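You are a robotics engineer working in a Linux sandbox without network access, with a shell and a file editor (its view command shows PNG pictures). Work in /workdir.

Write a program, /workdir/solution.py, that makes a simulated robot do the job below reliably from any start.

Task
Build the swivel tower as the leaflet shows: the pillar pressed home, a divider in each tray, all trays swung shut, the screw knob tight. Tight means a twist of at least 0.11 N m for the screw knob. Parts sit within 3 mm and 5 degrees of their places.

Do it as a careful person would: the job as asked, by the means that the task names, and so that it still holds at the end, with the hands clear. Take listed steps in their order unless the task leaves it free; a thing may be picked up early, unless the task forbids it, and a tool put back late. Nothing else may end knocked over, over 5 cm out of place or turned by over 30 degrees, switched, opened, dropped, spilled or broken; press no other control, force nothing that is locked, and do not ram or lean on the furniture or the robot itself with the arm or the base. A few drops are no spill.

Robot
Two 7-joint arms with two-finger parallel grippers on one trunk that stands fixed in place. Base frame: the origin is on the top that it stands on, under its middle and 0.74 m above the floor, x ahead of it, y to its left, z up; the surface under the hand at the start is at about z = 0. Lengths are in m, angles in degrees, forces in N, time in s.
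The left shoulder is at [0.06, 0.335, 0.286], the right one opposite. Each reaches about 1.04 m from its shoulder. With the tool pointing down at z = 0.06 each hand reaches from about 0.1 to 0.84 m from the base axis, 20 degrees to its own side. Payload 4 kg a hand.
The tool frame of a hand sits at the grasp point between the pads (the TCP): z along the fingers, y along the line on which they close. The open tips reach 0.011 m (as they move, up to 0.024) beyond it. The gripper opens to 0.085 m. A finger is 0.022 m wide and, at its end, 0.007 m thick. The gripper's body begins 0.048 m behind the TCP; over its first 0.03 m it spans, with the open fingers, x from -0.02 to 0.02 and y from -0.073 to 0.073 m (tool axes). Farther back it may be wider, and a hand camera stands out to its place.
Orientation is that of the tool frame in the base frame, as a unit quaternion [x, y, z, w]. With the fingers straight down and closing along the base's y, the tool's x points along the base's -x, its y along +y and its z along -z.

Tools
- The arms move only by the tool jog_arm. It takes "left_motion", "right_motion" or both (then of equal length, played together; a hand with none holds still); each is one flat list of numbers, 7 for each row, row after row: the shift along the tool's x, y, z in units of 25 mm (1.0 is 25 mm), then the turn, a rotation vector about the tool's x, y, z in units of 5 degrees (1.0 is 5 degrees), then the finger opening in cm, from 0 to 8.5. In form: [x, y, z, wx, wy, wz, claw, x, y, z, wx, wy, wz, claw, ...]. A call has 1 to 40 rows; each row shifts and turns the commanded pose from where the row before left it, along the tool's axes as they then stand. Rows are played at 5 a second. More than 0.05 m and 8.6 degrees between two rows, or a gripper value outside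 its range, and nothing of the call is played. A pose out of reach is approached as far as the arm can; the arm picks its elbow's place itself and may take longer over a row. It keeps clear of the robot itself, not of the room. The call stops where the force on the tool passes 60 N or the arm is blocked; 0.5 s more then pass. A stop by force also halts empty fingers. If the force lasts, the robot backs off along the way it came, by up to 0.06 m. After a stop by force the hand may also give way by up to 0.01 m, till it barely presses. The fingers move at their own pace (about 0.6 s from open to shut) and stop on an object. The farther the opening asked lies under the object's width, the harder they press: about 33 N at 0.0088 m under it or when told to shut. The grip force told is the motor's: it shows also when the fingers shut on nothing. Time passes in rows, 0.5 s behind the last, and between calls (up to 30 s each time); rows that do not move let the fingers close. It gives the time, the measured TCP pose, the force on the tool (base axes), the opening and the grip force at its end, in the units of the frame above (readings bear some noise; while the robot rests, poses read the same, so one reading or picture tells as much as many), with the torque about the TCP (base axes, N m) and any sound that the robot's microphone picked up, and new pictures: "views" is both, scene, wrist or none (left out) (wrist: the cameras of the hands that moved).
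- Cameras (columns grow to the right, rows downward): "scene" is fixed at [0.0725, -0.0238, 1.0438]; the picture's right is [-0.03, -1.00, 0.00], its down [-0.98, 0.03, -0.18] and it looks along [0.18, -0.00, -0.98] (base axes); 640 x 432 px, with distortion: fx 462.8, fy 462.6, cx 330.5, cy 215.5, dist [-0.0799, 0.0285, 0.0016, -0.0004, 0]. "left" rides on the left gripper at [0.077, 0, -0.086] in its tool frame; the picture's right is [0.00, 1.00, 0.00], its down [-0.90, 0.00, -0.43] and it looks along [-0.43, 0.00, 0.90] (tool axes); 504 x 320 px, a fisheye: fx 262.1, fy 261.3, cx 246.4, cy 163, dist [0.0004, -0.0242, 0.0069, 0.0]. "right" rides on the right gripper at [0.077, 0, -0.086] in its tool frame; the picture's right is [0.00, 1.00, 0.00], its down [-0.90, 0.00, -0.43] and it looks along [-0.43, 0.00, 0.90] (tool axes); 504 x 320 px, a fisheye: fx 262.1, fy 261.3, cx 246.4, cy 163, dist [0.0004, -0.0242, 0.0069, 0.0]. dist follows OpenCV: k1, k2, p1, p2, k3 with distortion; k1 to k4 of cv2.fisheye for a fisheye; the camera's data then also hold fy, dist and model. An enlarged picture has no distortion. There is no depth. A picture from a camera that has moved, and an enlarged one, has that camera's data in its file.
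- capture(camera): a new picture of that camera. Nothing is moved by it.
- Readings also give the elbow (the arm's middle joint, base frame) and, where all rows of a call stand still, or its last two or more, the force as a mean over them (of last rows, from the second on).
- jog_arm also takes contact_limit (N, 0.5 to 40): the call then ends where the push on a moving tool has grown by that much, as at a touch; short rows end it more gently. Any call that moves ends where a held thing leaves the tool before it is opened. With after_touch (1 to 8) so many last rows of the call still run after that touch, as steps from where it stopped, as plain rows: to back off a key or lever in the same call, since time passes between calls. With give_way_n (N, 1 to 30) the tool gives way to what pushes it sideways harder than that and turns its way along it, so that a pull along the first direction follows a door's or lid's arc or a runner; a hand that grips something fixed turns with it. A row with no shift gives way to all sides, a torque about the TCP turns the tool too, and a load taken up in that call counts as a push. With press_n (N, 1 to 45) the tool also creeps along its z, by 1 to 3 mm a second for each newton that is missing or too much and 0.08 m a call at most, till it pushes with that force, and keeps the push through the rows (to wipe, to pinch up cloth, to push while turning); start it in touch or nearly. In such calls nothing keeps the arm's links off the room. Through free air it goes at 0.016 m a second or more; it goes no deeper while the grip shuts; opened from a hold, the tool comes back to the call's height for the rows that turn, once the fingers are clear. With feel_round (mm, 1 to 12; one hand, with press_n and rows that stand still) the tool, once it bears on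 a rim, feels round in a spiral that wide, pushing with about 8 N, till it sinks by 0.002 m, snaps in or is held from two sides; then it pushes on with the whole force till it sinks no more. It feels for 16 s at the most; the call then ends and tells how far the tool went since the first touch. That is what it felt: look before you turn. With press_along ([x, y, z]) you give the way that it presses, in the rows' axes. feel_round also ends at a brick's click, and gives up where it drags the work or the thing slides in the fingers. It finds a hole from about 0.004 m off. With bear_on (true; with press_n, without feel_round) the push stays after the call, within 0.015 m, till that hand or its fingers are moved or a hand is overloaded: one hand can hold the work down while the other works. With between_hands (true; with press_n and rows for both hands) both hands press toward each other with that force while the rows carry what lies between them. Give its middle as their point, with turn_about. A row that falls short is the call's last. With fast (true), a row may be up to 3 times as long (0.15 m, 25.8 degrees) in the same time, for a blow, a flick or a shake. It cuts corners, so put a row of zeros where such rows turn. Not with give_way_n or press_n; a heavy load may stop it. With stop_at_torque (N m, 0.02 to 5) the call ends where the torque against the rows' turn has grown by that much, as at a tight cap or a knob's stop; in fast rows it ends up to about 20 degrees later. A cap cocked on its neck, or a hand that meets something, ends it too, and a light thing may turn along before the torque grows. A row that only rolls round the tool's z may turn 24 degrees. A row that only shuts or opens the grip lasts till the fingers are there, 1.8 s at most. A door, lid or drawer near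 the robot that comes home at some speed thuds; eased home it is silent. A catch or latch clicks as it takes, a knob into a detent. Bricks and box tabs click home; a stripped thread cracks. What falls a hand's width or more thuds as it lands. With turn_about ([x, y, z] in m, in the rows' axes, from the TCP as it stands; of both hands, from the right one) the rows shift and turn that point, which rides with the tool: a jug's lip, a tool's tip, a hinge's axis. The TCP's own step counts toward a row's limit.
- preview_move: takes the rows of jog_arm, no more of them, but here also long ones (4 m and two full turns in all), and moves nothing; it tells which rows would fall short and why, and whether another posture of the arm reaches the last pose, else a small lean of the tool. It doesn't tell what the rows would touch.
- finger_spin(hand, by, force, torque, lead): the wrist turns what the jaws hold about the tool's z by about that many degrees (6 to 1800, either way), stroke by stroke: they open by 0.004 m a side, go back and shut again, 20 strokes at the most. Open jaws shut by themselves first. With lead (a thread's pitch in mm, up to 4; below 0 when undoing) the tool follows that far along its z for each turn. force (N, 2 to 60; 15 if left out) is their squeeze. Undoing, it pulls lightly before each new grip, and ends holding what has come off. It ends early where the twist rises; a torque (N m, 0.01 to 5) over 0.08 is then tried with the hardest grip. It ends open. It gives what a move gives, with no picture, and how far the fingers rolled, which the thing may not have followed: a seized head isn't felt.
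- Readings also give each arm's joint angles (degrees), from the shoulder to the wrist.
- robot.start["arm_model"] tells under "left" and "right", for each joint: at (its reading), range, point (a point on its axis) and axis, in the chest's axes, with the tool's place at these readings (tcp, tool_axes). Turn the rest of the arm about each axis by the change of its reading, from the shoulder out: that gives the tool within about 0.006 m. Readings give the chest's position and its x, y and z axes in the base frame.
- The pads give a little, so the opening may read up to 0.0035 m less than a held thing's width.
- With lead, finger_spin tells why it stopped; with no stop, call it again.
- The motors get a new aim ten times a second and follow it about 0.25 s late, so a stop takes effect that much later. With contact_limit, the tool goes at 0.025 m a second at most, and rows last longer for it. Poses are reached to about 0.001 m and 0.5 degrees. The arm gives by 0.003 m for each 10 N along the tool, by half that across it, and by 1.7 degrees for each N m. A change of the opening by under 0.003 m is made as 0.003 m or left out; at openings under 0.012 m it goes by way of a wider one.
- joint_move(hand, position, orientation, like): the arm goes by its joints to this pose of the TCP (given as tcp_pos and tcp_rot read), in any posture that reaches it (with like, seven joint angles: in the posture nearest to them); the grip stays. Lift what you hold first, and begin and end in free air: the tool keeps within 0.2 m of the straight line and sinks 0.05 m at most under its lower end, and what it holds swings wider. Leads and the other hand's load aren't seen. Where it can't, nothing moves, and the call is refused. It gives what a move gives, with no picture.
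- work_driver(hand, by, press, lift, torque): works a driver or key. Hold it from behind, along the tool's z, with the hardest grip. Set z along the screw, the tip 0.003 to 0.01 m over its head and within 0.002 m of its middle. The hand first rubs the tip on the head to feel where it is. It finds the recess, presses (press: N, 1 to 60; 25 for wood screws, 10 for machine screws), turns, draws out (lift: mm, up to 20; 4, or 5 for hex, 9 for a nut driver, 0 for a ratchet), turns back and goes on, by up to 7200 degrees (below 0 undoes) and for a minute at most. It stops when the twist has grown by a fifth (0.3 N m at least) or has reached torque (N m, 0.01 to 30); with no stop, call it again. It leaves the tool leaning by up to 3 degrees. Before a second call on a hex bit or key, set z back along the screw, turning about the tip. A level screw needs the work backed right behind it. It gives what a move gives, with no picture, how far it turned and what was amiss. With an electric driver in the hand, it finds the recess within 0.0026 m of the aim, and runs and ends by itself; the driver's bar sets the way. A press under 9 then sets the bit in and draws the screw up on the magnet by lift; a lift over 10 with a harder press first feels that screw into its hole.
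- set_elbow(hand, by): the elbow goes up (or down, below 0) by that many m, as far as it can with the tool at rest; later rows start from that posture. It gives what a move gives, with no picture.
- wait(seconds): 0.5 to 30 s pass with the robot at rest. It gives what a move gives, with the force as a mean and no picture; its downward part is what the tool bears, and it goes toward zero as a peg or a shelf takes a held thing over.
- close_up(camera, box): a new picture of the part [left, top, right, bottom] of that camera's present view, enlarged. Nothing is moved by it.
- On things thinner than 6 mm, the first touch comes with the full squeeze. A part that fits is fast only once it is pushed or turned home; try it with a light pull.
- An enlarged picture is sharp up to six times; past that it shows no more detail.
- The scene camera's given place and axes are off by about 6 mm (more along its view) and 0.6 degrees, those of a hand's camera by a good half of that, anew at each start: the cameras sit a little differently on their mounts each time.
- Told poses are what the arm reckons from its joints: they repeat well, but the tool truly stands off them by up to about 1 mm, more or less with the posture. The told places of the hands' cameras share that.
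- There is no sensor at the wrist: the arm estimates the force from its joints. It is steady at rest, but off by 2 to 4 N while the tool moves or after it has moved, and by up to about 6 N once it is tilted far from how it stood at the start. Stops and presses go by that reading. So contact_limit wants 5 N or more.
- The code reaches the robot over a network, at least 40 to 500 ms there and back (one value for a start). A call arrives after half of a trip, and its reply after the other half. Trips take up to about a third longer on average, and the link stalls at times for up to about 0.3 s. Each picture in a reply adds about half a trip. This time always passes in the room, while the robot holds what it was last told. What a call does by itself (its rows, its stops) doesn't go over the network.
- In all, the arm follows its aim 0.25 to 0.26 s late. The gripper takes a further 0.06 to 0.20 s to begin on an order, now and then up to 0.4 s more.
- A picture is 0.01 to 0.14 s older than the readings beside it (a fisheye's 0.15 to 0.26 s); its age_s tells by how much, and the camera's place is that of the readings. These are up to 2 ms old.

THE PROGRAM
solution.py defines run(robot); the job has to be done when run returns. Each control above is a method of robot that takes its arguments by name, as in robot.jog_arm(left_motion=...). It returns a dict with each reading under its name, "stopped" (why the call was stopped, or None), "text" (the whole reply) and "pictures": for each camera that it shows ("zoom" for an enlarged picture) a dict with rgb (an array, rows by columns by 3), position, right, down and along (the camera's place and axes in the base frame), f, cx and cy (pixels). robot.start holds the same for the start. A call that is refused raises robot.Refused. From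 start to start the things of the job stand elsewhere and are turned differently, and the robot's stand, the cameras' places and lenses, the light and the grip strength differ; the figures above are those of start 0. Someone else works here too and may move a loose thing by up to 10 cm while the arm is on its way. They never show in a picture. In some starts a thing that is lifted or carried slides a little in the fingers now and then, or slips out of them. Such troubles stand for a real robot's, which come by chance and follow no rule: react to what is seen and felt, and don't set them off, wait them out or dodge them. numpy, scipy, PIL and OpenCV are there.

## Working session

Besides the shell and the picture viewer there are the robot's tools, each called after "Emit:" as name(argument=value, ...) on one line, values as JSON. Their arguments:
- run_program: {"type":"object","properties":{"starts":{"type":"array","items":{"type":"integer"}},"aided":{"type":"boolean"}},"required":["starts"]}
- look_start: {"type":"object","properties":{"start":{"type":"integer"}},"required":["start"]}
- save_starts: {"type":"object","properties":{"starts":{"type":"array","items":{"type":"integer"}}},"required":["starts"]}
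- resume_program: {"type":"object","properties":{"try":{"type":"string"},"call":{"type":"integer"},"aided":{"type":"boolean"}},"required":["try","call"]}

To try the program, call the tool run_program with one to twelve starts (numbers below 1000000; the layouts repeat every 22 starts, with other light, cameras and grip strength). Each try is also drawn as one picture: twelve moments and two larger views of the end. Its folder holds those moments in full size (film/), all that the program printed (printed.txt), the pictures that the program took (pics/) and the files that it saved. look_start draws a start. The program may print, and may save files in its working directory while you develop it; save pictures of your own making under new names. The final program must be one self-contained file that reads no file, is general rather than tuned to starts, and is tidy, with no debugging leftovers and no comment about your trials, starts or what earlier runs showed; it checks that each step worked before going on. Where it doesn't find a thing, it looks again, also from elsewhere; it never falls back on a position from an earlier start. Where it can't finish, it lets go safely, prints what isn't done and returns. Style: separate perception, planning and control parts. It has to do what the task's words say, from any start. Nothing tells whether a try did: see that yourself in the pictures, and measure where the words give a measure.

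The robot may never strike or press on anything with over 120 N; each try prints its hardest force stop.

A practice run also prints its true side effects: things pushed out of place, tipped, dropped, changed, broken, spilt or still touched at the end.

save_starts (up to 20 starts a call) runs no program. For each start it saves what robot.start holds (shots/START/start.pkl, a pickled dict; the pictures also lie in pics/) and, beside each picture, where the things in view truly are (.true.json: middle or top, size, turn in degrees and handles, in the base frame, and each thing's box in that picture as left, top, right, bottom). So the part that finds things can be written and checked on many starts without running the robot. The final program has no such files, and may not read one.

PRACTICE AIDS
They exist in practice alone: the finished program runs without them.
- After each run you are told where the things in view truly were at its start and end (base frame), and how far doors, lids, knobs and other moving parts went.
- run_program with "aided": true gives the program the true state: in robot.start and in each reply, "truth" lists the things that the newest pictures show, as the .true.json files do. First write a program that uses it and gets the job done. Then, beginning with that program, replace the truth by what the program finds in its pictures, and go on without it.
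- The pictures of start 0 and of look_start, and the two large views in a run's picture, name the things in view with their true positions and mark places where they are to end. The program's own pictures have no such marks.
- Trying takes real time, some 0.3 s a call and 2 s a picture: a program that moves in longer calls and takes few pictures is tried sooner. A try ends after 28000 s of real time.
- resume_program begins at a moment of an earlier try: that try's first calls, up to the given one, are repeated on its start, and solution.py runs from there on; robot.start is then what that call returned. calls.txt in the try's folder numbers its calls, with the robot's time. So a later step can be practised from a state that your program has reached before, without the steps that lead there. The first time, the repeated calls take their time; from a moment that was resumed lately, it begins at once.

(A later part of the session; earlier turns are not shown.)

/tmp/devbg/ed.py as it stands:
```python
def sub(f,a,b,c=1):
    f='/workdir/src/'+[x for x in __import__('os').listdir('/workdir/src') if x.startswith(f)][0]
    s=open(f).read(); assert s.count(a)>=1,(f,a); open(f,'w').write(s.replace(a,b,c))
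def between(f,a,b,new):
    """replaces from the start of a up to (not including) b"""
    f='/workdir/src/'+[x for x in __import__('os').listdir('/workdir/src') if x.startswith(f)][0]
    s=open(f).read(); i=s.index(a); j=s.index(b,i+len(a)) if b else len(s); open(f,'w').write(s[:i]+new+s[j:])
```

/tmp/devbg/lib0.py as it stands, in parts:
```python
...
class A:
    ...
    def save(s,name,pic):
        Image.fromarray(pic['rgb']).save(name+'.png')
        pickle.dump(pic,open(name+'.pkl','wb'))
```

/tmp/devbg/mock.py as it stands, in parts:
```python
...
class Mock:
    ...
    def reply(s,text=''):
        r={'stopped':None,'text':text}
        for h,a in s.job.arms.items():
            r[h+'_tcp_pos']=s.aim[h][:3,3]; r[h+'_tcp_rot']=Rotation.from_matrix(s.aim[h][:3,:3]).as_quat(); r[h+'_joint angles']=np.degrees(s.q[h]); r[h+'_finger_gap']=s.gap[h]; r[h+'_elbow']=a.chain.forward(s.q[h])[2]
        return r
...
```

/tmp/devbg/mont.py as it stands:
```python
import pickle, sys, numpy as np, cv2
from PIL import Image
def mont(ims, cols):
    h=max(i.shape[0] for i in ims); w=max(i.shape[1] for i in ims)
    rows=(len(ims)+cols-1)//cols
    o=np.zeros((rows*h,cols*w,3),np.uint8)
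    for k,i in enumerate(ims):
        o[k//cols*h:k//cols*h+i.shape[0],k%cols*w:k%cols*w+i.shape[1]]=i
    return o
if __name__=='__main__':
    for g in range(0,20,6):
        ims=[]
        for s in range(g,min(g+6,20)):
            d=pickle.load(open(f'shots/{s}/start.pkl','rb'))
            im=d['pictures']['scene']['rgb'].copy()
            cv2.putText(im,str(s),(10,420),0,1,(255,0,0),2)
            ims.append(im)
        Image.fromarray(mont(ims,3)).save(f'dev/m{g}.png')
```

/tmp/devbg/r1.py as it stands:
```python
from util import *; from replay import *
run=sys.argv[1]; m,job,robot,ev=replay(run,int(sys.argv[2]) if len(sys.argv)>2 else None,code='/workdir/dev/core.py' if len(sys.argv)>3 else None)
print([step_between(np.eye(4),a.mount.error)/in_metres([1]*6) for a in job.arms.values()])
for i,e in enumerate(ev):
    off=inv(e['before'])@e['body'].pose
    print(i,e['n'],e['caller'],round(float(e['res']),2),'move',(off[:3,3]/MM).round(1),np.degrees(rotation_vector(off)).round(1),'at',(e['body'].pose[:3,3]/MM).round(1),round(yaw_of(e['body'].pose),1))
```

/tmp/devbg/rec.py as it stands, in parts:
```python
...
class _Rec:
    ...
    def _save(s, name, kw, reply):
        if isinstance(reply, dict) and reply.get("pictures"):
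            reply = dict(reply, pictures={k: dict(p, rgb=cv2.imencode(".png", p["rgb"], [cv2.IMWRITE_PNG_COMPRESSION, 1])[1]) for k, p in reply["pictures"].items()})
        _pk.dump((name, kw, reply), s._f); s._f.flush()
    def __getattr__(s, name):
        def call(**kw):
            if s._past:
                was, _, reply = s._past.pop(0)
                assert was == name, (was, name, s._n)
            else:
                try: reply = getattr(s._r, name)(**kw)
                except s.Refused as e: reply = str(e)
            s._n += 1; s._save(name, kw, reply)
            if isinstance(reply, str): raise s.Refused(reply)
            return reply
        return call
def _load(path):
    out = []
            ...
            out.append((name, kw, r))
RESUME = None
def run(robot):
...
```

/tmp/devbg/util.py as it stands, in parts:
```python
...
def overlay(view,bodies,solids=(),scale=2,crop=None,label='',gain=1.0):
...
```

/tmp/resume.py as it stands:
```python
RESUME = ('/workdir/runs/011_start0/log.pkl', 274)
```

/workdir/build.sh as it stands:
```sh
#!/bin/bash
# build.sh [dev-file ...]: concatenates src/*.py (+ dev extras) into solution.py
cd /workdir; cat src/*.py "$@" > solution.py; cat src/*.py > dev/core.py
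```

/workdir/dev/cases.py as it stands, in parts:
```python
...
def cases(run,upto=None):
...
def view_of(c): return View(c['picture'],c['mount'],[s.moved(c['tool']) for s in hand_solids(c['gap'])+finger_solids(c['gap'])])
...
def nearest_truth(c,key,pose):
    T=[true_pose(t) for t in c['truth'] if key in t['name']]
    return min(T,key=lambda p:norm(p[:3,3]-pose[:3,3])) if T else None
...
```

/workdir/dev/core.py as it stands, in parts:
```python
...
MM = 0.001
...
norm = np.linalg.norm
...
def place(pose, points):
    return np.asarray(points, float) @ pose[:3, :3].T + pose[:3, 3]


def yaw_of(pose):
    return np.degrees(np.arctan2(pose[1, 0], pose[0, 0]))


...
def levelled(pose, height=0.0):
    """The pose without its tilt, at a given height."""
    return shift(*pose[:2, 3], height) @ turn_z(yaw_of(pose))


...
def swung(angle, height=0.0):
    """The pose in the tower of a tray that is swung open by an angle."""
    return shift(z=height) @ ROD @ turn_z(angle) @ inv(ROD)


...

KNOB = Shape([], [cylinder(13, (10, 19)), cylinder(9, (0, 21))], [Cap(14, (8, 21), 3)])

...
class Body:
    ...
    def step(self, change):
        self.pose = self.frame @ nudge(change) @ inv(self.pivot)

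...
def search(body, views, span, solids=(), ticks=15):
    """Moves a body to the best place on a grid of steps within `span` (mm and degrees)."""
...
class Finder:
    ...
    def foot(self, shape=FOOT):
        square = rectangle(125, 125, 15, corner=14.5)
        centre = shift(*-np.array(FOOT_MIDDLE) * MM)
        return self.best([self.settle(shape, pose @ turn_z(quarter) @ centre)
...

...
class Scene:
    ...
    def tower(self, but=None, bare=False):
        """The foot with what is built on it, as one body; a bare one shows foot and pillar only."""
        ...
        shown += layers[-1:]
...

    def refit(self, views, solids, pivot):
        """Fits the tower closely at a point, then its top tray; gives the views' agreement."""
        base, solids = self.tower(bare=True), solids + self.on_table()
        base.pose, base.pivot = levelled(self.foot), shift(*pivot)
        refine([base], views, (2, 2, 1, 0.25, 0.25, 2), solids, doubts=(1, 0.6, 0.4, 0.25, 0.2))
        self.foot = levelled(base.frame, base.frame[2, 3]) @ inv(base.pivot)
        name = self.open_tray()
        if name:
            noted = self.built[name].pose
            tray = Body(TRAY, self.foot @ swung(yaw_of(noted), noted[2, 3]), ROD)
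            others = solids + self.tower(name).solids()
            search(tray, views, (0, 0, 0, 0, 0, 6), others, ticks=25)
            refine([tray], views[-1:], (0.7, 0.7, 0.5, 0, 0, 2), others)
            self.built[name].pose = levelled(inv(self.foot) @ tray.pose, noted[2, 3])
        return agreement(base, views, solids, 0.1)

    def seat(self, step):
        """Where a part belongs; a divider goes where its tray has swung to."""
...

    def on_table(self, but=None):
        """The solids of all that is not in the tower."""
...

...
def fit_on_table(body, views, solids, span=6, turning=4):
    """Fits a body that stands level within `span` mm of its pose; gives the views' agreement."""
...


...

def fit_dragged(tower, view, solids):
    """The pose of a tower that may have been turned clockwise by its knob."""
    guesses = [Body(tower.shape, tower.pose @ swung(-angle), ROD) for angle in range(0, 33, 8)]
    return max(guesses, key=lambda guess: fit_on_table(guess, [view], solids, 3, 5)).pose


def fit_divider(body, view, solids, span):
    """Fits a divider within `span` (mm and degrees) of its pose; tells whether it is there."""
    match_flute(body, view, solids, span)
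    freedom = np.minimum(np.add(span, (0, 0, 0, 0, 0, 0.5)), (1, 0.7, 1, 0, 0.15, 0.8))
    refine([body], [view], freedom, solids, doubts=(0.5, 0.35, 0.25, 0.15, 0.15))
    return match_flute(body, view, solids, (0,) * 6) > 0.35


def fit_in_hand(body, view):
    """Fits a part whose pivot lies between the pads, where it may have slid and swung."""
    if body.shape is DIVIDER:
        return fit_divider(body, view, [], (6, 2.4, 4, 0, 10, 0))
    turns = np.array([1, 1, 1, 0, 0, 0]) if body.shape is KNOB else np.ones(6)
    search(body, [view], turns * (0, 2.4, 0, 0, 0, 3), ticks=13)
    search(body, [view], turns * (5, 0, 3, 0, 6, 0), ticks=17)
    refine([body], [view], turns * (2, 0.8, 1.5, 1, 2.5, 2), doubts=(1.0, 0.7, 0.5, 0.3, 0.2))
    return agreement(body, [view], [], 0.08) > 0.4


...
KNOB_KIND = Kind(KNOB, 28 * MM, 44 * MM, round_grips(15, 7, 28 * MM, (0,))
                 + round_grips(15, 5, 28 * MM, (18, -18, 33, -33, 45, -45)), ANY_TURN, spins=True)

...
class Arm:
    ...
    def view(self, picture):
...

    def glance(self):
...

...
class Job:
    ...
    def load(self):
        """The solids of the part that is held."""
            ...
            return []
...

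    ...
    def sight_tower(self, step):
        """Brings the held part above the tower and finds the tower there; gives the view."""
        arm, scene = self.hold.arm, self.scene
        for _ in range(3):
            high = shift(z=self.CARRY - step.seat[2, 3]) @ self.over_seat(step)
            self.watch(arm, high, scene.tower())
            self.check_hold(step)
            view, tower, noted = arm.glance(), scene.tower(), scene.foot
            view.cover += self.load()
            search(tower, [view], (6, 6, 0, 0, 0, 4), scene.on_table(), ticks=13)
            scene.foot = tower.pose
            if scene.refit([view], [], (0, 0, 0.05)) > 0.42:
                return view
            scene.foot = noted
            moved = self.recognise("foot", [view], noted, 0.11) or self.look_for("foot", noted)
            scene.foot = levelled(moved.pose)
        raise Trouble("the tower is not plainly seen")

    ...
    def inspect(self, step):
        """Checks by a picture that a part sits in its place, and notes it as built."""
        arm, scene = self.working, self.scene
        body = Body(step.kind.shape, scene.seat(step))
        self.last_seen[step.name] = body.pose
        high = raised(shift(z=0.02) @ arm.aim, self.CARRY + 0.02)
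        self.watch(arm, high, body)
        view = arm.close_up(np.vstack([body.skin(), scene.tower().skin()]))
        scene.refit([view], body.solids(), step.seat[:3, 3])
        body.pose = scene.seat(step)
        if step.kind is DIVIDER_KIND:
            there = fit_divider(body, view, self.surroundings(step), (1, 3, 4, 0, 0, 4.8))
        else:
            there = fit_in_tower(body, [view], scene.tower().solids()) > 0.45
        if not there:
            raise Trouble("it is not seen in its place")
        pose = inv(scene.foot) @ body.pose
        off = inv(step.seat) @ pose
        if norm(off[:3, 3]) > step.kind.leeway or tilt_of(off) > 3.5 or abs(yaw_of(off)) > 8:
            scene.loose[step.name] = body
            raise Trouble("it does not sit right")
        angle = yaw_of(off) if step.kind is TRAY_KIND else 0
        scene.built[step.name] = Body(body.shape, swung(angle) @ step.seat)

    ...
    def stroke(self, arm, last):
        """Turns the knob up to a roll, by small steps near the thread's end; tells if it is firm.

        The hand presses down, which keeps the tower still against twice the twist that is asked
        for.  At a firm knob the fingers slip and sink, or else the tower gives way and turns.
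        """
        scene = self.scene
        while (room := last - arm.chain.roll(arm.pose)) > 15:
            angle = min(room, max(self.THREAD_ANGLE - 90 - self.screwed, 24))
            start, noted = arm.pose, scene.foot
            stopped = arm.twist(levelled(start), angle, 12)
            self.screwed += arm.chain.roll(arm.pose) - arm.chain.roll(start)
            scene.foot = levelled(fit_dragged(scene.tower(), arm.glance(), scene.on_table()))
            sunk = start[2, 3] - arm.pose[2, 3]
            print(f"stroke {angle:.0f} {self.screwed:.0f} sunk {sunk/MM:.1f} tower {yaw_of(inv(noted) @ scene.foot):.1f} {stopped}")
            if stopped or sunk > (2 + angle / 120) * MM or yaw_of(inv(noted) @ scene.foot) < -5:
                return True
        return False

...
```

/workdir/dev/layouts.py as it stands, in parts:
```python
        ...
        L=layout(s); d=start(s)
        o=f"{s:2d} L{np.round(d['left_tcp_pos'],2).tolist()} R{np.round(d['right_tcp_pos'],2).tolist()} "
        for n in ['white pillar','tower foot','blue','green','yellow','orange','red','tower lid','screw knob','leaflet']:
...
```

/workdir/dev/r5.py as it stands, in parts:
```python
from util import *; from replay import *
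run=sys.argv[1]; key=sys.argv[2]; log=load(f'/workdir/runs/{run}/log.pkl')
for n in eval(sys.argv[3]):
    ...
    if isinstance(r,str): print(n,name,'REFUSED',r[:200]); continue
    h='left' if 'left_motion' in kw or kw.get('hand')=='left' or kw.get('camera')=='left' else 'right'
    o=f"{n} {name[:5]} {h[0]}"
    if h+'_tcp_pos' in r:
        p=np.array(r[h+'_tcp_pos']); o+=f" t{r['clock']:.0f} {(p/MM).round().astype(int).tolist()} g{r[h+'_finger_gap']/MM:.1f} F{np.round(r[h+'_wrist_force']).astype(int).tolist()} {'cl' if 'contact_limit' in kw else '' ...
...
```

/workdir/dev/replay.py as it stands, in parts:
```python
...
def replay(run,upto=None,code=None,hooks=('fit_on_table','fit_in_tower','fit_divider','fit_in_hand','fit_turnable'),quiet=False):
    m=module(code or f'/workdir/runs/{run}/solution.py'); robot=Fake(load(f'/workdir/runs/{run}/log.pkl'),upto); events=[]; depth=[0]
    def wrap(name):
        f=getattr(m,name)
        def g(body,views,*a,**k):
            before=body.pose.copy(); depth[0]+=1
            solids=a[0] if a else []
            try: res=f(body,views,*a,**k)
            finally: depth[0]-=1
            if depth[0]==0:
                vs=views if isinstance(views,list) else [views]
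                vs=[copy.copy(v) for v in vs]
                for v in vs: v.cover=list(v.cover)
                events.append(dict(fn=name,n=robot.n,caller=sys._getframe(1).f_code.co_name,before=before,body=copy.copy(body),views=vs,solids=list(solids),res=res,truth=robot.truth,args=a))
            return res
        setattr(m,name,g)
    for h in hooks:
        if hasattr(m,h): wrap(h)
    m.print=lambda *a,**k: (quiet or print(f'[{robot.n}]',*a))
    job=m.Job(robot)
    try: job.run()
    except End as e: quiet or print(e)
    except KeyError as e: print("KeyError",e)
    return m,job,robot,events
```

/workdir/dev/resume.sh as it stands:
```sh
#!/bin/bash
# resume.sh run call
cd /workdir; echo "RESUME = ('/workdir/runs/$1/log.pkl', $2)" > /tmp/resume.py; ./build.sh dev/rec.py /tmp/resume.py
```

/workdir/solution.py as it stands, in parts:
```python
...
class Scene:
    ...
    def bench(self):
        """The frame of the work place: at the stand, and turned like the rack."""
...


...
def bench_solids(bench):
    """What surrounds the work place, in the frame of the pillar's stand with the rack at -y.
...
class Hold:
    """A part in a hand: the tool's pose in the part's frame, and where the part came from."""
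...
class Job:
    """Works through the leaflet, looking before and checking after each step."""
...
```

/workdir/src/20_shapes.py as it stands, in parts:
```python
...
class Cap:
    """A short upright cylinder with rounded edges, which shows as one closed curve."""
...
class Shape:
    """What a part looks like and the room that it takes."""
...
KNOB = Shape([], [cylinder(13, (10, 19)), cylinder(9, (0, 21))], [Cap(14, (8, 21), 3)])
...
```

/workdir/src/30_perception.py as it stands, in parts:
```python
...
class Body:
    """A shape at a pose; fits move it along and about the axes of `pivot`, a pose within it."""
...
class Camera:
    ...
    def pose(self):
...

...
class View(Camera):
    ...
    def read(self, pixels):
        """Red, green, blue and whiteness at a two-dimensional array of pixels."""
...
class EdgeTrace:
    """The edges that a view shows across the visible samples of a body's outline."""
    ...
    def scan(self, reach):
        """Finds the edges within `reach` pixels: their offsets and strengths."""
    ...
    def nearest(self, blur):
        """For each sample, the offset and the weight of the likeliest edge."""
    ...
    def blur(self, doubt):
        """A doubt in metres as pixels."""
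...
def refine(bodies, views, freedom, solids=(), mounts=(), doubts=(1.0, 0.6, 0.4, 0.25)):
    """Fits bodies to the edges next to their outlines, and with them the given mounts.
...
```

Emit:
resume_program(try="011_start0", call=274, aided=true)

```text
start 0: the program ran to its end; ended at 994 s after 232 calls; force stops 0; side effects: none; picture: runs/015_start0/film.png
truly, at the start (base frame, m): tower foot middle [0.259, -0.058, 0.076], turned 17.0 degrees; blue round tray middle [0.276, -0.271, 0.012], turned -22.0 degrees; white divider middle [0.48, -0.233, 0.018], turned 0.0 degrees; green round tray middle [0.207, 0.213, 0.012], turned -80.0 degrees; white divider middle [0.48, -0.259, 0.018], turned 0.0 degrees; yellow round tray middle [0.396, -0.148, 0.012], turned -1.0 degrees; white divider middle [0.48, -0.285, 0.018], turned 0.0 degrees; orange round tray middle [0.266, 0.096, 0.012], turned -78.0 degrees; white divider middle [0.48, -0.311, 0.018], turned 0.0 degrees; red round tray middle [0.449, 0.125, 0.012], turned 102.0 degrees; white divider middle [0.48, -0.337, 0.018], turned 0.0 degrees; tower lid middle [0.419, -0.006, 0.012], turned -77.0 degrees; white pillar middle [0.475, -0.13, 0.068], turned -90.0 degrees; screw knob middle [0.379, -0.297, 0.011], turned 85.0 degrees; leaflet middle [0.639, -0.09, 0.133], turned -90.0 degrees; jute twine reel middle [0.395, 0.215, 0.022], turned -90.0 degrees
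truly, at the end (base frame, m): tower foot middle [0.253, -0.003, 0.076], turned 10.0 degrees; blue round tray middle [0.259, -0.005, 0.027], turned 10.0 degrees; green round tray middle [0.259, -0.005, 0.051], turned 10.0 degrees; yellow round tray middle [0.259, -0.005, 0.075], turned 10.0 degrees; orange round tray middle [0.259, -0.005, 0.099], turned 10.0 degrees; red round tray middle [0.259, -0.005, 0.123], turned 10.0 degrees; tower lid middle [0.25, -0.001, 0.148], turned 10.0 degrees; white pillar middle [0.212, -0.019, 0.08], turned -65.0 degrees; screw knob middle [0.252, 0.041, 0.159], turned 105.0 degrees; jute twine reel middle [0.395, 0.215, 0.022], turned -90.0 degrees; big cardboard bundle middle [0.465, 0.47, 0.018], turned -90.0 degrees; leaflet middle [0.639, -0.09, 0.133], turned -90.0 degrees
knob: it does not sit right
knob: the foot is nowhere to be seen
knob: the foot is nowhere to be seen
knob: the foot is nowhere to be seen
knob: the foot is nowhere to be seen
knob: the foot is nowhere to be seen
Stopped, as the knob would not go into its place. Not done: knob.
```

```bash
cd /workdir/dev && python r5.py 015_start0 knob 'range(274,298)' | cut -c1-170; python r5.py 015_start0 foot 'range(279,286)' | cut -c1-170; cat r1.py r2.py
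```

```text
274 jog_a l t482 [416, 59, 78] g27.2 F[0, 0, -2]    [([414, 59, 57], 116.0, 0)]
275 jog_a l t518 [207, 16, 207] g27.2 F[1, 0, 0]    [([207, 16, 187], -62.0, 1)]
276 captu l [([207, 16, 187], -62.0, 1)]
277 jog_a l t520 [253, -12, 193] g27.2 F[0, 0, 0]    [([254, -11, 172], -62.0, 1)]
278 close l [([253, -11, 172], -62.0, 1)]
279 jog_a l t521 [250, -14, 185] g27.2 F[0, 0, 0]    [([250, -14, 164], -61.0, 1)]
280 jog_a l t523 [250, -14, 180] g27.2 F[2, 0, 0] cl d): the force on the tool changed   [([251, -14, 160], -61.0, 0)]
281 jog_a l t530 [256, -10, 180] g27.2 F[-3, 5, 7]    [([254, -10, 160], 101.0, 0)]
282 jog_a l t532 [256, -10, 180] g37.2 F[-1, 0, -1]    [([254, -9, 159], 101.0, 0)]
283 jog_a l t533 [256, -12, 208] g37.2 F[0, -1, -2]    [([254, -9, 159], 101.0, 0)]
284 jog_a l t534 [256, -12, 227] g37.2 F[1, 0, -2]    [([254, -9, 159], 101.0, 0)]
285 close l [([254, -9, 159], 101.0, 0)]
286 jog_a l t536 [256, -12, 227] g37.2 F[1, 0, -2]    [([254, -9, 159], 101.0, 0)]
287 jog_a l t537 [256, -12, 227] g44.5 F[1, 0, -2]    [([254, -9, 159], 101.0, 0)]
288 jog_a l t540 [442, 329, 318] g44.5 F[1, -2, -1]    [([254, -9, 159], 101.0, 0)]
289 jog_a r t543 [254, -9, 241] g43.7 F[-1, -2, 0]    [([254, -9, 159], 101.0, 0)]
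290 close r [([254, -9, 159], 101.0, 0)]
291 jog_a r t544 [254, -6, 203] g43.7 F[0, -2, 1]    [([254, -9, 159], 101.0, 0)]
292 jog_a r t546 [254, -6, 181] g43.7 F[-1, -2, 1] cl   [([254, -9, 159], 101.0, 0)]
293 jog_a r t547 [254, -6, 181] g27.7 F[-2, 0, 1]    [([254, -9, 159], 101.0, 0)]
294 jog_a r t549 [254, -6, 197] g27.2 F[-1, -4, -2] cl   [([255, -9, 175], 105.0, 9)]
295 jog_a r t550 [254, -6, 227] g27.2 F[-2, -1, -2]    [([254, -9, 205], 105.0, 9)]
296 jog_a r t553 [253, -12, 209] g27.2 F[-2, -1, -1]    [([255, -14, 187], 150.0, 9)]
297 captu r [([255, -15, 187], 150.0, 9)]
279 jog_a l t521 [250, -14, 185] g27.2 F[0, 0, 0]    [([258, -57, 76], 17.0, 0)]
280 jog_a l t523 [250, -14, 180] g27.2 F[2, 0, 0] cl d): the force on the tool changed   [([257, -57, 76], 17.0, 0)]
281 jog_a l t530 [256, -10, 180] g27.2 F[-3, 5, 7]    [([257, -53, 76], 11.0, 0)]
282 jog_a l t532 [256, -10, 180] g37.2 F[-1, 0, -1]    [([257, -53, 76], 11.0, 0)]
283 jog_a l t533 [256, -12, 208] g37.2 F[0, -1, -2]    [([257, -53, 76], 11.0, 0)]
284 jog_a l t534 [256, -12, 227] g37.2 F[1, 0, -2]    [([257, -53, 76], 11.0, 0)]
285 close l [([257, -53, 76], 11.0, 0)]
from util import *; from replay import *
run=sys.argv[1]; key=sys.argv[2]
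m,job,robot,ev=replay(run)
names={getattr(m,k):k for k in ('TRAY','DIVIDER','PILLAR','LID','KNOB','FOOT')}
for i,e in enumerate(ev):
    nm=names.get(e['body'].shape,'tower')
    if key not in nm+e['caller']: continue
    off=inv(e['before'])@e['body'].pose; P=e['body'].pose
    T=[true_pose(t) for t in e['truth'] if nm.lower() in t['name']]
    tr=''
    if T:
        T=min(T,key=lambda p:norm(p[:3,3]-P[:3,3]))
        if nm=='DIVIDER' and abs(wrap(yaw_of(T)-yaw_of(P)))>90: T=T@turn_z(180)
        tr=(step_between(T,P)/in_metres([1]*6)).round(1)[[0,1,2,5]]
    sc=m.match_flute(copy.copy(e['body']),e['views'][0],e['solids'],(0,)*6) if nm=='DIVIDER' else m.agreement(e['body'],e['views'],e['solids'],0.08)
    print(i,e['n'],nm[:3],e['caller'][:7],f'{sc:.2f}','mv',(off[:3,3]/MM).round(1),np.degrees(rotation_vector(off)).round(1),'tr',tr)
from util import *; from replay import *
run=sys.argv[1]; ids=eval(sys.argv[3]); m,job,robot,ev=replay(run,int(sys.argv[2]),quiet=True)
ims=[]
for i in ids:
    e=ev[i]; v=e['views'][0]
    ims.append(overlay(v,[e['body']],e['solids'],scale=1.25 if v.size[1]>400 else 2,crop=630,label=f"{i} n{e['n']} {e['caller']} {float(e['res']):.2f}"))
    print(i,e['n'],e['caller'],round(float(e['res']),2),(e['body'].pose[:3,3]/MM).round(1),round(yaw_of(e['body'].pose),1))
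    for t in e['truth']:
        if norm(np.array(t['centre'][:2])-e['body'].pose[:2,3])<0.06: print('    ',t['name'],(true_pose(t)[:3,3]/MM).round(1),t['yaw'],t['tilt'])
save(ims,3)
```

```bash
cd /workdir/dev && cat > t20.py <<'E'
from cases import *
cs=[c for c in cases('015_start0',292) if c['shape']=='KNOB']; ims=[]
for c in cs:
    v=view_of(c); T=nearest_truth(c,'knob',c['after']); b=Body(KNOB,c['after'])
    print(c['n'],c['caller'],c['side'],round(float(c['res']),2),'before',(c['before'][:3,3]/MM).round(1),'after',(c['after'][:3,3]/MM).round(1),'truth',(T[:3,3]/MM).round(1),'tool x',c['tool'][:3,0].round(2))
    ims.append(overlay(v,[b],c['solids'],scale=1.25,crop=420,gain=1.3,label=f"{c['n']} {c['caller']}"))
save(ims,3)
E
timeout 550 python t20.py
```

```text
257 look_again right 0.61 before [ 378.4 -294.1   -0. ] after [ 379.7 -294.2    0.3] truth [ 379. -297.    0.] tool x [ 0.47  0.83 -0.31]
269 look_again left 0.73 before [415.8  61.2   0. ] after [415.8  58.9   0.6] truth [415.  58.   0.] tool x [-0.97 -0.26  0.  ]
278 measure_hold left 1.0 before [253.2 -11.7 161.8] after [256.3  -9.8 163.6] truth [253. -11. 161.] tool x [0.96 0.28 0.  ]
285 inspect left 0.82 before [252.7 -12.4 149.7] after [254.3  -9.  148.9] truth [254.  -9. 149.] tool x [-1.    0.05 -0.  ]
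290 look_again right 0.83 before [254.3  -9.  148.9] after [253.9  -6.9 149.3] truth [254.  -9. 149.] tool x [-0.03  1.    0.  ]
```

View /workdir/dev/v.png

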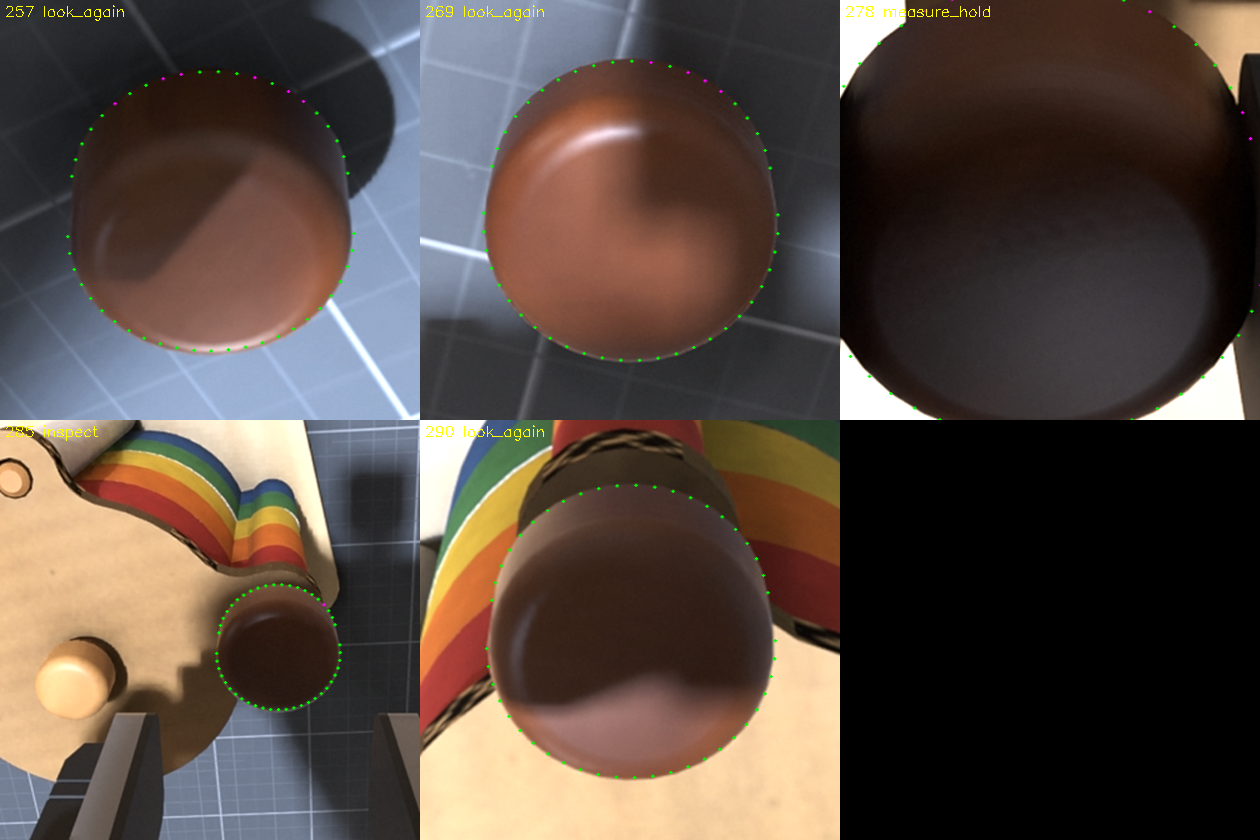

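```bash
cd /workdir/dev && cat > t21.py <<'E'
from cases import *
from scipy.optimize import minimize
cs=[c for c in cases('015_start0',292) if c['shape']=='KNOB']
# silhouette size against model for several models; z held at truth
for R,lo,rd in [(14,8,3),(14,7,3),(14,6,3),(14,8,2.5),(14,7,2.5),(14,8,2),(14,7,2),(14.2,7.5,2.5),(14,6,2.5)]:
    sh=Shape([],KNOB.solids,[Cap(R,(lo,21),rd)]); o=f'{R} {lo} {rd}: '
    for c in cs:
        v=view_of(c); T=nearest_truth(c,'knob',c['after']); b=Body(sh,c['after'].copy())
        refine([b],[v],(5,5,5,0,0,0),c['solids'],doubts=(1,0.6,0.4,0.3,0.2,0.15,0.15))
        t=EdgeTrace(b,v,c['solids']); bl=t.blur(0.4*MM); t.scan(2*bl.max()); off,w=t.nearest(bl)
        rms=np.sqrt((w*(off/norm(t.pull,axis=1)/MM)**2).sum()/w.sum())
        o+=f"{((b.pose[:3,3]-T[:3,3])/MM).round(1)} {rms:.2f} "
    print(o)
E
python t21.py
```

```text
14 8 3: [0.9 3.3 1. ] 0.15 [0.3 0.8 1.7] 0.12 [3.5 1.2 2.8] 0.12 [ 0.2 -0.1  0. ] 0.14 [-0.1  2.4  1. ] 0.11 
14 7 3: [ 0.3  2.  -0.4] 0.10 [0.9 1.  0.7] 0.07 [2.5 0.9 1.7] 0.11 [ 1.  -0.  -1.3] 0.13 [-0.1  1.7 -0.1] 0.06 
14 6 3: [-0.3  0.9 -1.6] 0.10 [ 1.4  1.1 -0.3] 0.04 [1.6 0.6 0.7] 0.10 [ 1.9 -0.1 -2.8] 0.13 [-0.1  0.9 -1.3] 0.06 
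14 8 2.5: [ 0.4  2.3 -0.4] 0.12 [0.8 0.9 0.4] 0.08 [2.7 1.  1.7] 0.11 [ 0.9 -0.  -1.4] 0.13 [-0.1  1.8 -0.4] 0.07 
14 7 2.5: [-0.2  1.1 -1.8] 0.10 [ 1.4  1.1 -0.5] 0.05 [1.8 0.7 0.6] 0.11 [ 1.6  0.  -2.6] 0.13 [-0.1  1.1 -1.5] 0.05 
14 8 2: [-0.   1.5 -1.7] 0.10 [ 1.3  1.1 -0.8] 0.05 [2.  0.8 0.5] 0.12 [ 1.4  0.  -2.7] 0.14 [-0.1  1.2 -1.7] 0.06 
14 7 2: [-0.7  0.1 -3.2] 0.12 [ 1.8  1.2 -1.7] 0.05 [ 1.1  0.5 -0.5] 0.10 [ 2.4 -0.1 -4.4] 0.14 [-0.1  0.4 -2.9] 0.08 
14.2 7.5 2.5: [-0.5  0.5 -2.8] 0.10 [ 2.   1.2 -2.1] 0.06 [ 1.4  0.6 -0. ] 0.12 [ 2.1  0.  -3.8] 0.13 [-0.1  0.4 -3. ] 0.08 
14 6 2.5: [-0.8 -0.1 -3. ] 0.13 [ 1.9  1.2 -1.5] 0.06 [ 0.8  0.4 -0.4] 0.10 [ 2.5 -0.1 -4.2] 0.14 [-0.   0.3 -2.8] 0.08 
```

```bash
cd /workdir/dev && cat > r6.py <<'E'
"""r6.py run...: every grasp and every slip of a run, with the part's pose in the hand (truth)."""
from util import *; from replay import *
for run in sys.argv[1:]:
    log=load(f'/workdir/runs/{run}/log.pkl'); held=None; lifts=0; print(run, open(f'/workdir/runs/{run}/printed.txt').read()[:600].replace('\n',' | '))
    for n,(name,kw,r) in enumerate(log):
        if name!='jog_arm' or isinstance(r,str): continue
        h='left' if 'left_motion' in kw else 'right'; claw=kw[h+'_motion'][-1]; p=np.array(r[h+'_tcp_pos'])
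        if claw==0 and held is None and r.get('truth'):
            t=min(r['truth'],key=lambda t:norm(np.array(t['centre'])-p+[0,0,0.02])); held=(t['name'],r['clock'],p); lifts+=1
        if 'left the tool' in (r['stopped'] or ''):
            print('  SLIP lift',lifts,'call',n,held and held[0],f"{r['clock']-held[1]:.1f}s after grip",(p/MM).round(),'from',(held[2]/MM).round(),r['stopped'][:40],r.get('heard'))
        if claw>0: held=None
    print('  lifts',lifts)
E
python r6.py 009_start2 010_start2; python r5.py 010_start2 divider 'range(-14,0)' | cut -c1-170; grep -n "truly, at the end" -r ../runs/010_start2/*.txt | cut -c1-100; ls ../runs/010_start2
```

```text
009_start2 pillar: it does not sit right | pillar: the foot is nowhere to be seen | pillar: the foot is nowhere to be seen | pillar: the foot is nowhere to be seen | pillar: the foot is nowhere to be seen | pillar: the foot is nowhere to be seen | Stopped, as the pillar would not go into its place. Not done: pillar, blue tray, divider of the blue tray, green tray, divider of the green tray, yellow tray, divider of the yellow tray, orange tray, divider of the orange tray, red tray, divider of the red tray, lid, knob. | 
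  lifts 2
  SLIP lift 5 call 103 green round tray 2.9s after grip [277. 290.  84.] from [277. 290.  37.] stopped in row 3 (right hand): the held  None
  SLIP lift 14 call 293 white divider 4.3s after grip [147.  26. 213.] from [198.  15. 152.] stopped in row 3 (right hand): the held  None
  lifts 14
-14 jog_a r t478 [198, 15, 200] g3.3 F[0, 0, -2]    [([197, 16, 172], 37.0, 2)]
-13 jog_a r t480 [147, 26, 213] g0.0 F[0, 0, -2]  nd): the held thing left the tool;  [([93, -8, 18], -143.0, 167)]
-12 jog_a r t481 [147, 26, 213] g0.0 F[0, 0, -2]    [([93, -8, 18], -143.0, 167)]
-11 jog_a r t482 [147, 26, 213] g14.1 F[0, 0, -2]    [([93, -8, 18], -143.0, 167)]
-10 jog_a r t483 [147, 26, 228] g14.1 F[-1, 0, -2] cl   [([93, -8, 18], -143.0, 167)]
-9 jog_a r t484 [147, 26, 227] g14.1 F[-1, 0, -2]    [([93, -8, 18], -143.0, 167)]
-8 jog_a r t487 [417, -201, 319] g14.1 F[-1, 0, -2]    [([93, -8, 18], -143.0, 167)]
-7 jog_a l t489 [220, -1, 340] g14.1 F[0, 0, -1]    [([93, -8, 18], -143.0, 167)]
-6 captu l [([93, -8, 18], -143.0, 167)]
-5 jog_a l t493 [220, 0, 340] g14.1 F[0, 1, -2]    [([93, -8, 18], -143.0, 167)]
-4 captu l [([93, -8, 18], -143.0, 167)]
-3 joint l t501 [220, 0, 340] g14.1 F[0, 0, -1]    [([93, -8, 18], -143.0, 167)]
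-2 jog_a l t502 [220, 0, 340] g14.1 F[0, 0, -1]    [([93, -8, 18], -143.0, 167)]
-1 captu l [([93, -8, 18], -143.0, 167)]
calls.txt
film
film.png
log.pkl
pics
printed.txt
solution.py
```

```bash
cd /workdir && python - <<'E'
import sys; sys.path.insert(0,'dev')
from ed import *
sub('20','[Cap(14, (8, 21), 3)]','[Cap(14, (6.5, 21), 3)]')
between('30','def fit_dragged','def fit_divider','')
sub('30','''    def refit(self, views''','''    def track(self, view, solids=(), turns=(0,)):
        """Finds the tower a little off its noted place, perhaps turned round its rod."""
        shape, solids = self.tower().shape, [*solids, *self.on_table()]
        guesses = [Body(shape, self.foot @ swung(angle)) for angle in turns]
        self.foot = levelled(max(guesses, key=lambda g: fit_on_table(g, [view], solids, 6, 5)).pose)

    def refit(self, views''')
sub('30','''    turns = np.array([1, 1, 1, 0, 0, 0]) if body.shape is KNOB else np.ones(6)
    search(body, [view], turns * (0, 2.4, 0, 0, 0, 3), ticks=13)
    search(body, [view], turns * (5, 0, 3, 0, 6, 0), ticks=17)
    refine([body], [view], turns * (2, 0.8, 1.5, 1, 2.5, 2), doubts=(1.0, 0.7, 0.5, 0.3, 0.2))
''','''    told = np.array([1, 1, 0.1, 0, 0, 0]) if body.shape is KNOB else np.ones(6)
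    search(body, [view], told * (0, 2.4, 0, 0, 0, 3), ticks=13)
    search(body, [view], told * (5, 0, 3, 0, 6, 0), ticks=17)
    refine([body], [view], told * (2, 0.8, 1.5, 1, 2.5, 2), doubts=(1.0, 0.7, 0.5, 0.3, 0.2))
''')
sub('60','''            view, tower, noted = arm.glance(), scene.tower(), scene.foot
            view.cover += self.load()
            search(tower, [view], (6, 6, 0, 0, 0, 4), scene.on_table(), ticks=13)
            scene.foot = tower.pose
''','''            view, noted = arm.glance(), scene.foot
            view.cover += self.load()
            scene.track(view)
''')
sub('60','''        scene.refit([view], body.solids(), step.seat[:3, 3])
''','''        scene.track(view, body.solids(), (0, -8) if step.kind.spins else (0,))
        scene.refit([view], body.solids(), step.seat[:3, 3])
''')
sub('60','''            scene.foot = levelled(fit_dragged(scene.tower(), arm.glance(), scene.on_table()))
''','''            scene.track(arm.glance(), turns=range(0, -33, -8))
''')
sub('40','ANY_TURN, spins=True)','ANY_TURN, spins=True,\n                 leeway=9 * MM)')
E
dev/resume.sh 015_start0 284; ls /tmp/cases_*; cd dev; python - <<'E'
from replay import *
m,job,robot,ev=replay('015_start0',285,code='/workdir/dev/core.py')
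print(job.scene.foot[:3,3], m.yaw_of(job.scene.foot), m.place(job.scene.foot@m.ROD,(0,0,0)), list(job.scene.built))
E
```

```text
/tmp/cases_009_start0.pkl
/tmp/cases_009_start12.pkl
/tmp/cases_009_start2.pkl
/tmp/cases_009_start5.pkl
/tmp/cases_010_start0.pkl
/tmp/cases_010_start12.pkl
/tmp/cases_010_start2.pkl
/tmp/cases_010_start5.pkl
/tmp/cases_015_start0.pkl
diverged at 256: jog_arm != close_up
[ 0.2663889  -0.06253145 -0.00046302] 16.689392687895847 [ 0.25145538 -0.01272191 -0.00046302] ['pillar', 'blue tray', 'divider of the blue tray', 'green tray', 'divider of the green tray', 'yellow tray', 'divider of the yellow tray', 'orange tray', 'divider of the orange tray', 'red tray', 'divider of the red tray', 'lid']
```

```bash
cd /workdir && cat > dev/snap.py <<'E'
"""snap.py run call: state of the job after that call (by the run's own code) -> dev/snap.pkl; builds solution.py to go on from there."""
from replay import *; import os
run,n=sys.argv[1],int(sys.argv[2])
code=open(f'/workdir/runs/{run}/solution.py').read()
m,job,robot,ev=replay(run,n,quiet=True,hooks=()); assert robot.n>n,('diverged',robot.n)
names={getattr(m,k):k for k in ('TRAY','DIVIDER','PILLAR','LID','KNOB','FOOT','STAND','RACK')}
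sc=job.scene; pack=lambda d:{k:(names[b.shape],b.pose) for k,b in d.items()}
last=next(x[2] for x in robot.log[n::-1] if isinstance(x[2],dict) and 'left_tcp_pos' in x[2])
pickle.dump(dict(start=robot.start,last=last,foot=sc.foot,fixed=pack(sc.fixed),loose=pack(sc.loose),built=pack(sc.built),
  arms={s:(a.mount.error,a.mount.weight,a.aim,a.claw) for s,a in job.arms.items()},last_seen=job.last_seen,screwed=getattr(job,'screwed',0.0),
  working=job.working and job.working.side,hold=job.hold and (job.hold.arm.side,job.hold.grip,job.hold.origin,names[job.hold.shape])),open(f'/workdir/dev/snap_{run}_{n}.pkl','wb'))
print('built',list(sc.built),'hold',bool(job.hold))
os.system(f'/workdir/dev/resume.sh {run} {n}')
E
cat > dev/resume.sh <<'E'
#!/bin/bash
# resume.sh run call  (needs dev/snap.py run call once)
cd /workdir; echo "SNAP = '/workdir/dev/snap_$1_$2.pkl'" > /tmp/resume.py; ./build.sh dev/rec.py /tmp/resume.py ${@:3}
E
python - <<'E'
s=open('/workdir/dev/rec.py').read()
s=s[:s.index('RESUME = None')]+'''SNAP = None
def _job(robot):
    if not SNAP: return Job(_Rec(robot))
    S = _pk.load(open(SNAP, "rb")); job = Job(_Rec(robot, [("start", {}, S["start"])])); sc = job.scene
    unpack = lambda d: {k: Body(globals()[s], p) for k, (s, p) in d.items()}
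    sc.foot, sc.fixed, sc.loose, sc.built = S["foot"], unpack(S["fixed"]), unpack(S["loose"]), unpack(S["built"])
    for s, a in job.arms.items():
        a.read(S["last"]); a.mount.error, a.mount.weight, a.aim, a.claw = S["arms"][s]
    job.last_seen, job.screwed, job.working = S["last_seen"], S["screwed"], job.arms.get(S["working"])
    if S["hold"]: job.hold = Hold(job.arms[S["hold"][0]], *S["hold"][1:3], globals()[S["hold"][3]])
    job.planner.bench = bench_solids(sc.bench()); job.survey = lambda: None
    perform = job.perform; job.perform = lambda step: None if step.name in sc.built else perform(step)
    return job
def run(robot):
    _job(robot).run()
'''
open('/workdir/dev/rec.py','w').write(s)
s=open('/workdir/dev/replay.py').read()
s=s.replace("    job=m.Job(robot)\n","    if getattr(m,'SNAP',None): m._Rec=lambda r,p=None:r; job=m._job(robot)\n    else: job=m.Job(robot)\n")
open('/workdir/dev/replay.py','w').write(s)
E
cd dev; python snap.py 015_start0 274; tail -2 ../solution.py
```

```text
built ['pillar', 'blue tray', 'divider of the blue tray', 'green tray', 'divider of the green tray', 'yellow tray', 'divider of the yellow tray', 'orange tray', 'divider of the orange tray', 'red tray', 'divider of the red tray', 'lid'] hold True
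    _job(robot).run()
SNAP = '/workdir/dev/snap_015_start0_274.pkl'
```

```bash
cd /workdir && python - <<'E'
s=open('/workdir/dev/rec.py').read()
s=s.replace("            s._n += 1; s._save(name, kw, reply)\n","""            s._n += 1; s._save(name, kw, reply)
            if isinstance(reply, dict) and "clock" in reply:
                s._t0 = s.__dict__.get("_t0", reply["clock"])
                if reply["clock"] - s._t0 > LIMIT: raise RuntimeError("dev time limit")
""").replace("SNAP = None","SNAP, LIMIT = None, 900")
open('/workdir/dev/rec.py','w').write(s)
E
echo "LIMIT = 260" > /tmp/lim.py; dev/resume.sh 015_start0 274 /tmp/lim.py; python -c "import ast;ast.parse(open('solution.py').read())"
```

```text
(no output)
```

Emit:
resume_program(try="015_start0", call=274, aided=true)

```text
start 0: the program ran to its end; ended at 712 s after 109 calls; force stops 0; side effects: none; picture: runs/016_start0/film.png
truly, at the start (base frame, m): tower foot middle [0.259, -0.058, 0.076], turned 17.0 degrees; blue round tray middle [0.276, -0.271, 0.012], turned -22.0 degrees; white divider middle [0.48, -0.233, 0.018], turned 0.0 degrees; green round tray middle [0.207, 0.213, 0.012], turned -80.0 degrees; white divider middle [0.48, -0.259, 0.018], turned 0.0 degrees; yellow round tray middle [0.396, -0.148, 0.012], turned -1.0 degrees; white divider middle [0.48, -0.285, 0.018], turned 0.0 degrees; orange round tray middle [0.266, 0.096, 0.012], turned -78.0 degrees; white divider middle [0.48, -0.311, 0.018], turned 0.0 degrees; red round tray middle [0.449, 0.125, 0.012], turned 102.0 degrees; white divider middle [0.48, -0.337, 0.018], turned 0.0 degrees; tower lid middle [0.419, -0.006, 0.012], turned -77.0 degrees; white pillar middle [0.475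, -0.13, 0.068], turned -90.0 degrees; screw knob middle [0.379, -0.297, 0.011], turned 85.0 degrees; leaflet middle [0.639, -0.09, 0.133], turned -90.0 degrees; jute twine reel middle [0.395, 0.215, 0.022], turned -90.0 degrees
truly, at the end (base frame, m): tower foot middle [0.258, -0.051, 0.076], turned 12.0 degrees; blue round tray middle [0.264, -0.052, 0.027], turned 12.0 degrees; green round tray middle [0.264, -0.052, 0.051], turned 12.0 degrees; yellow round tray middle [0.264, -0.052, 0.075], turned 12.0 degrees; orange round tray middle [0.264, -0.052, 0.099], turned 12.0 degrees; red round tray middle [0.264, -0.052, 0.123], turned 12.0 degrees; tower lid middle [0.255, -0.049, 0.148], turned 12.0 degrees; white pillar middle [0.217, -0.069, 0.08], turned -62.0 degrees; screw knob middle [0.254, -0.007, 0.154], turned -66.0 degrees; sloping panel middle [0.355, -0.437, 0.043], turned -90.0 degrees; sloping panel middle [0.355, -0.471, 0.043], turned -90.0 degrees; yellow pot lid middle [0.49, -0.448, 0.013], turned -90.0 degrees; sloping panel middle [0.355, -0.505, 0.043], turned -90.0 degrees; jute twine reel middle [0.395, 0.215, 0.022], turned -90.0 degrees; sloping panel middle [0.355, -0.539, 0.043], turned -90.0 degrees; orange pot lid middle [0.49, -0.528, 0.013], turned -90.0 degrees
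knob: it is not plainly seen in the hand
stroke 248 448 sunk 1.9 tower -0.1 False
stroke 248 697 sunk 2.8 tower -0.1 False
stroke 248 945 sunk 2.8 tower -0.1 False
stroke 248 1194 sunk 3.1 tower -0.5 False
stroke 248 1441 sunk 2.4 tower -0.2 False
stroke 247 1688 sunk 2.8 tower -0.4 False
stroke 248 1935 sunk 2.8 tower -0.2 False
stroke 135 2070 sunk 2.4 tower -0.4 False
stroke 24 2094 sunk 0.1 tower -0.1 False
stroke 24 2118 sunk 0.0 tower -0.1 False
stroke 24 2142 sunk 0.3 tower -0.0 False
stroke 24 2166 sunk 0.0 tower 0.1 False
stroke 18 2184 sunk 0.0 tower -0.2 False
stroke 24 2207 sunk 1.7 tower -0.1 False
stroke 24 2231 sunk 0.3 tower 0.1 False
stroke 24 2255 sunk 3.6 tower -1.8 False
stroke 24 2277 sunk 3.8 tower 0.2 True
The tower is built.
```

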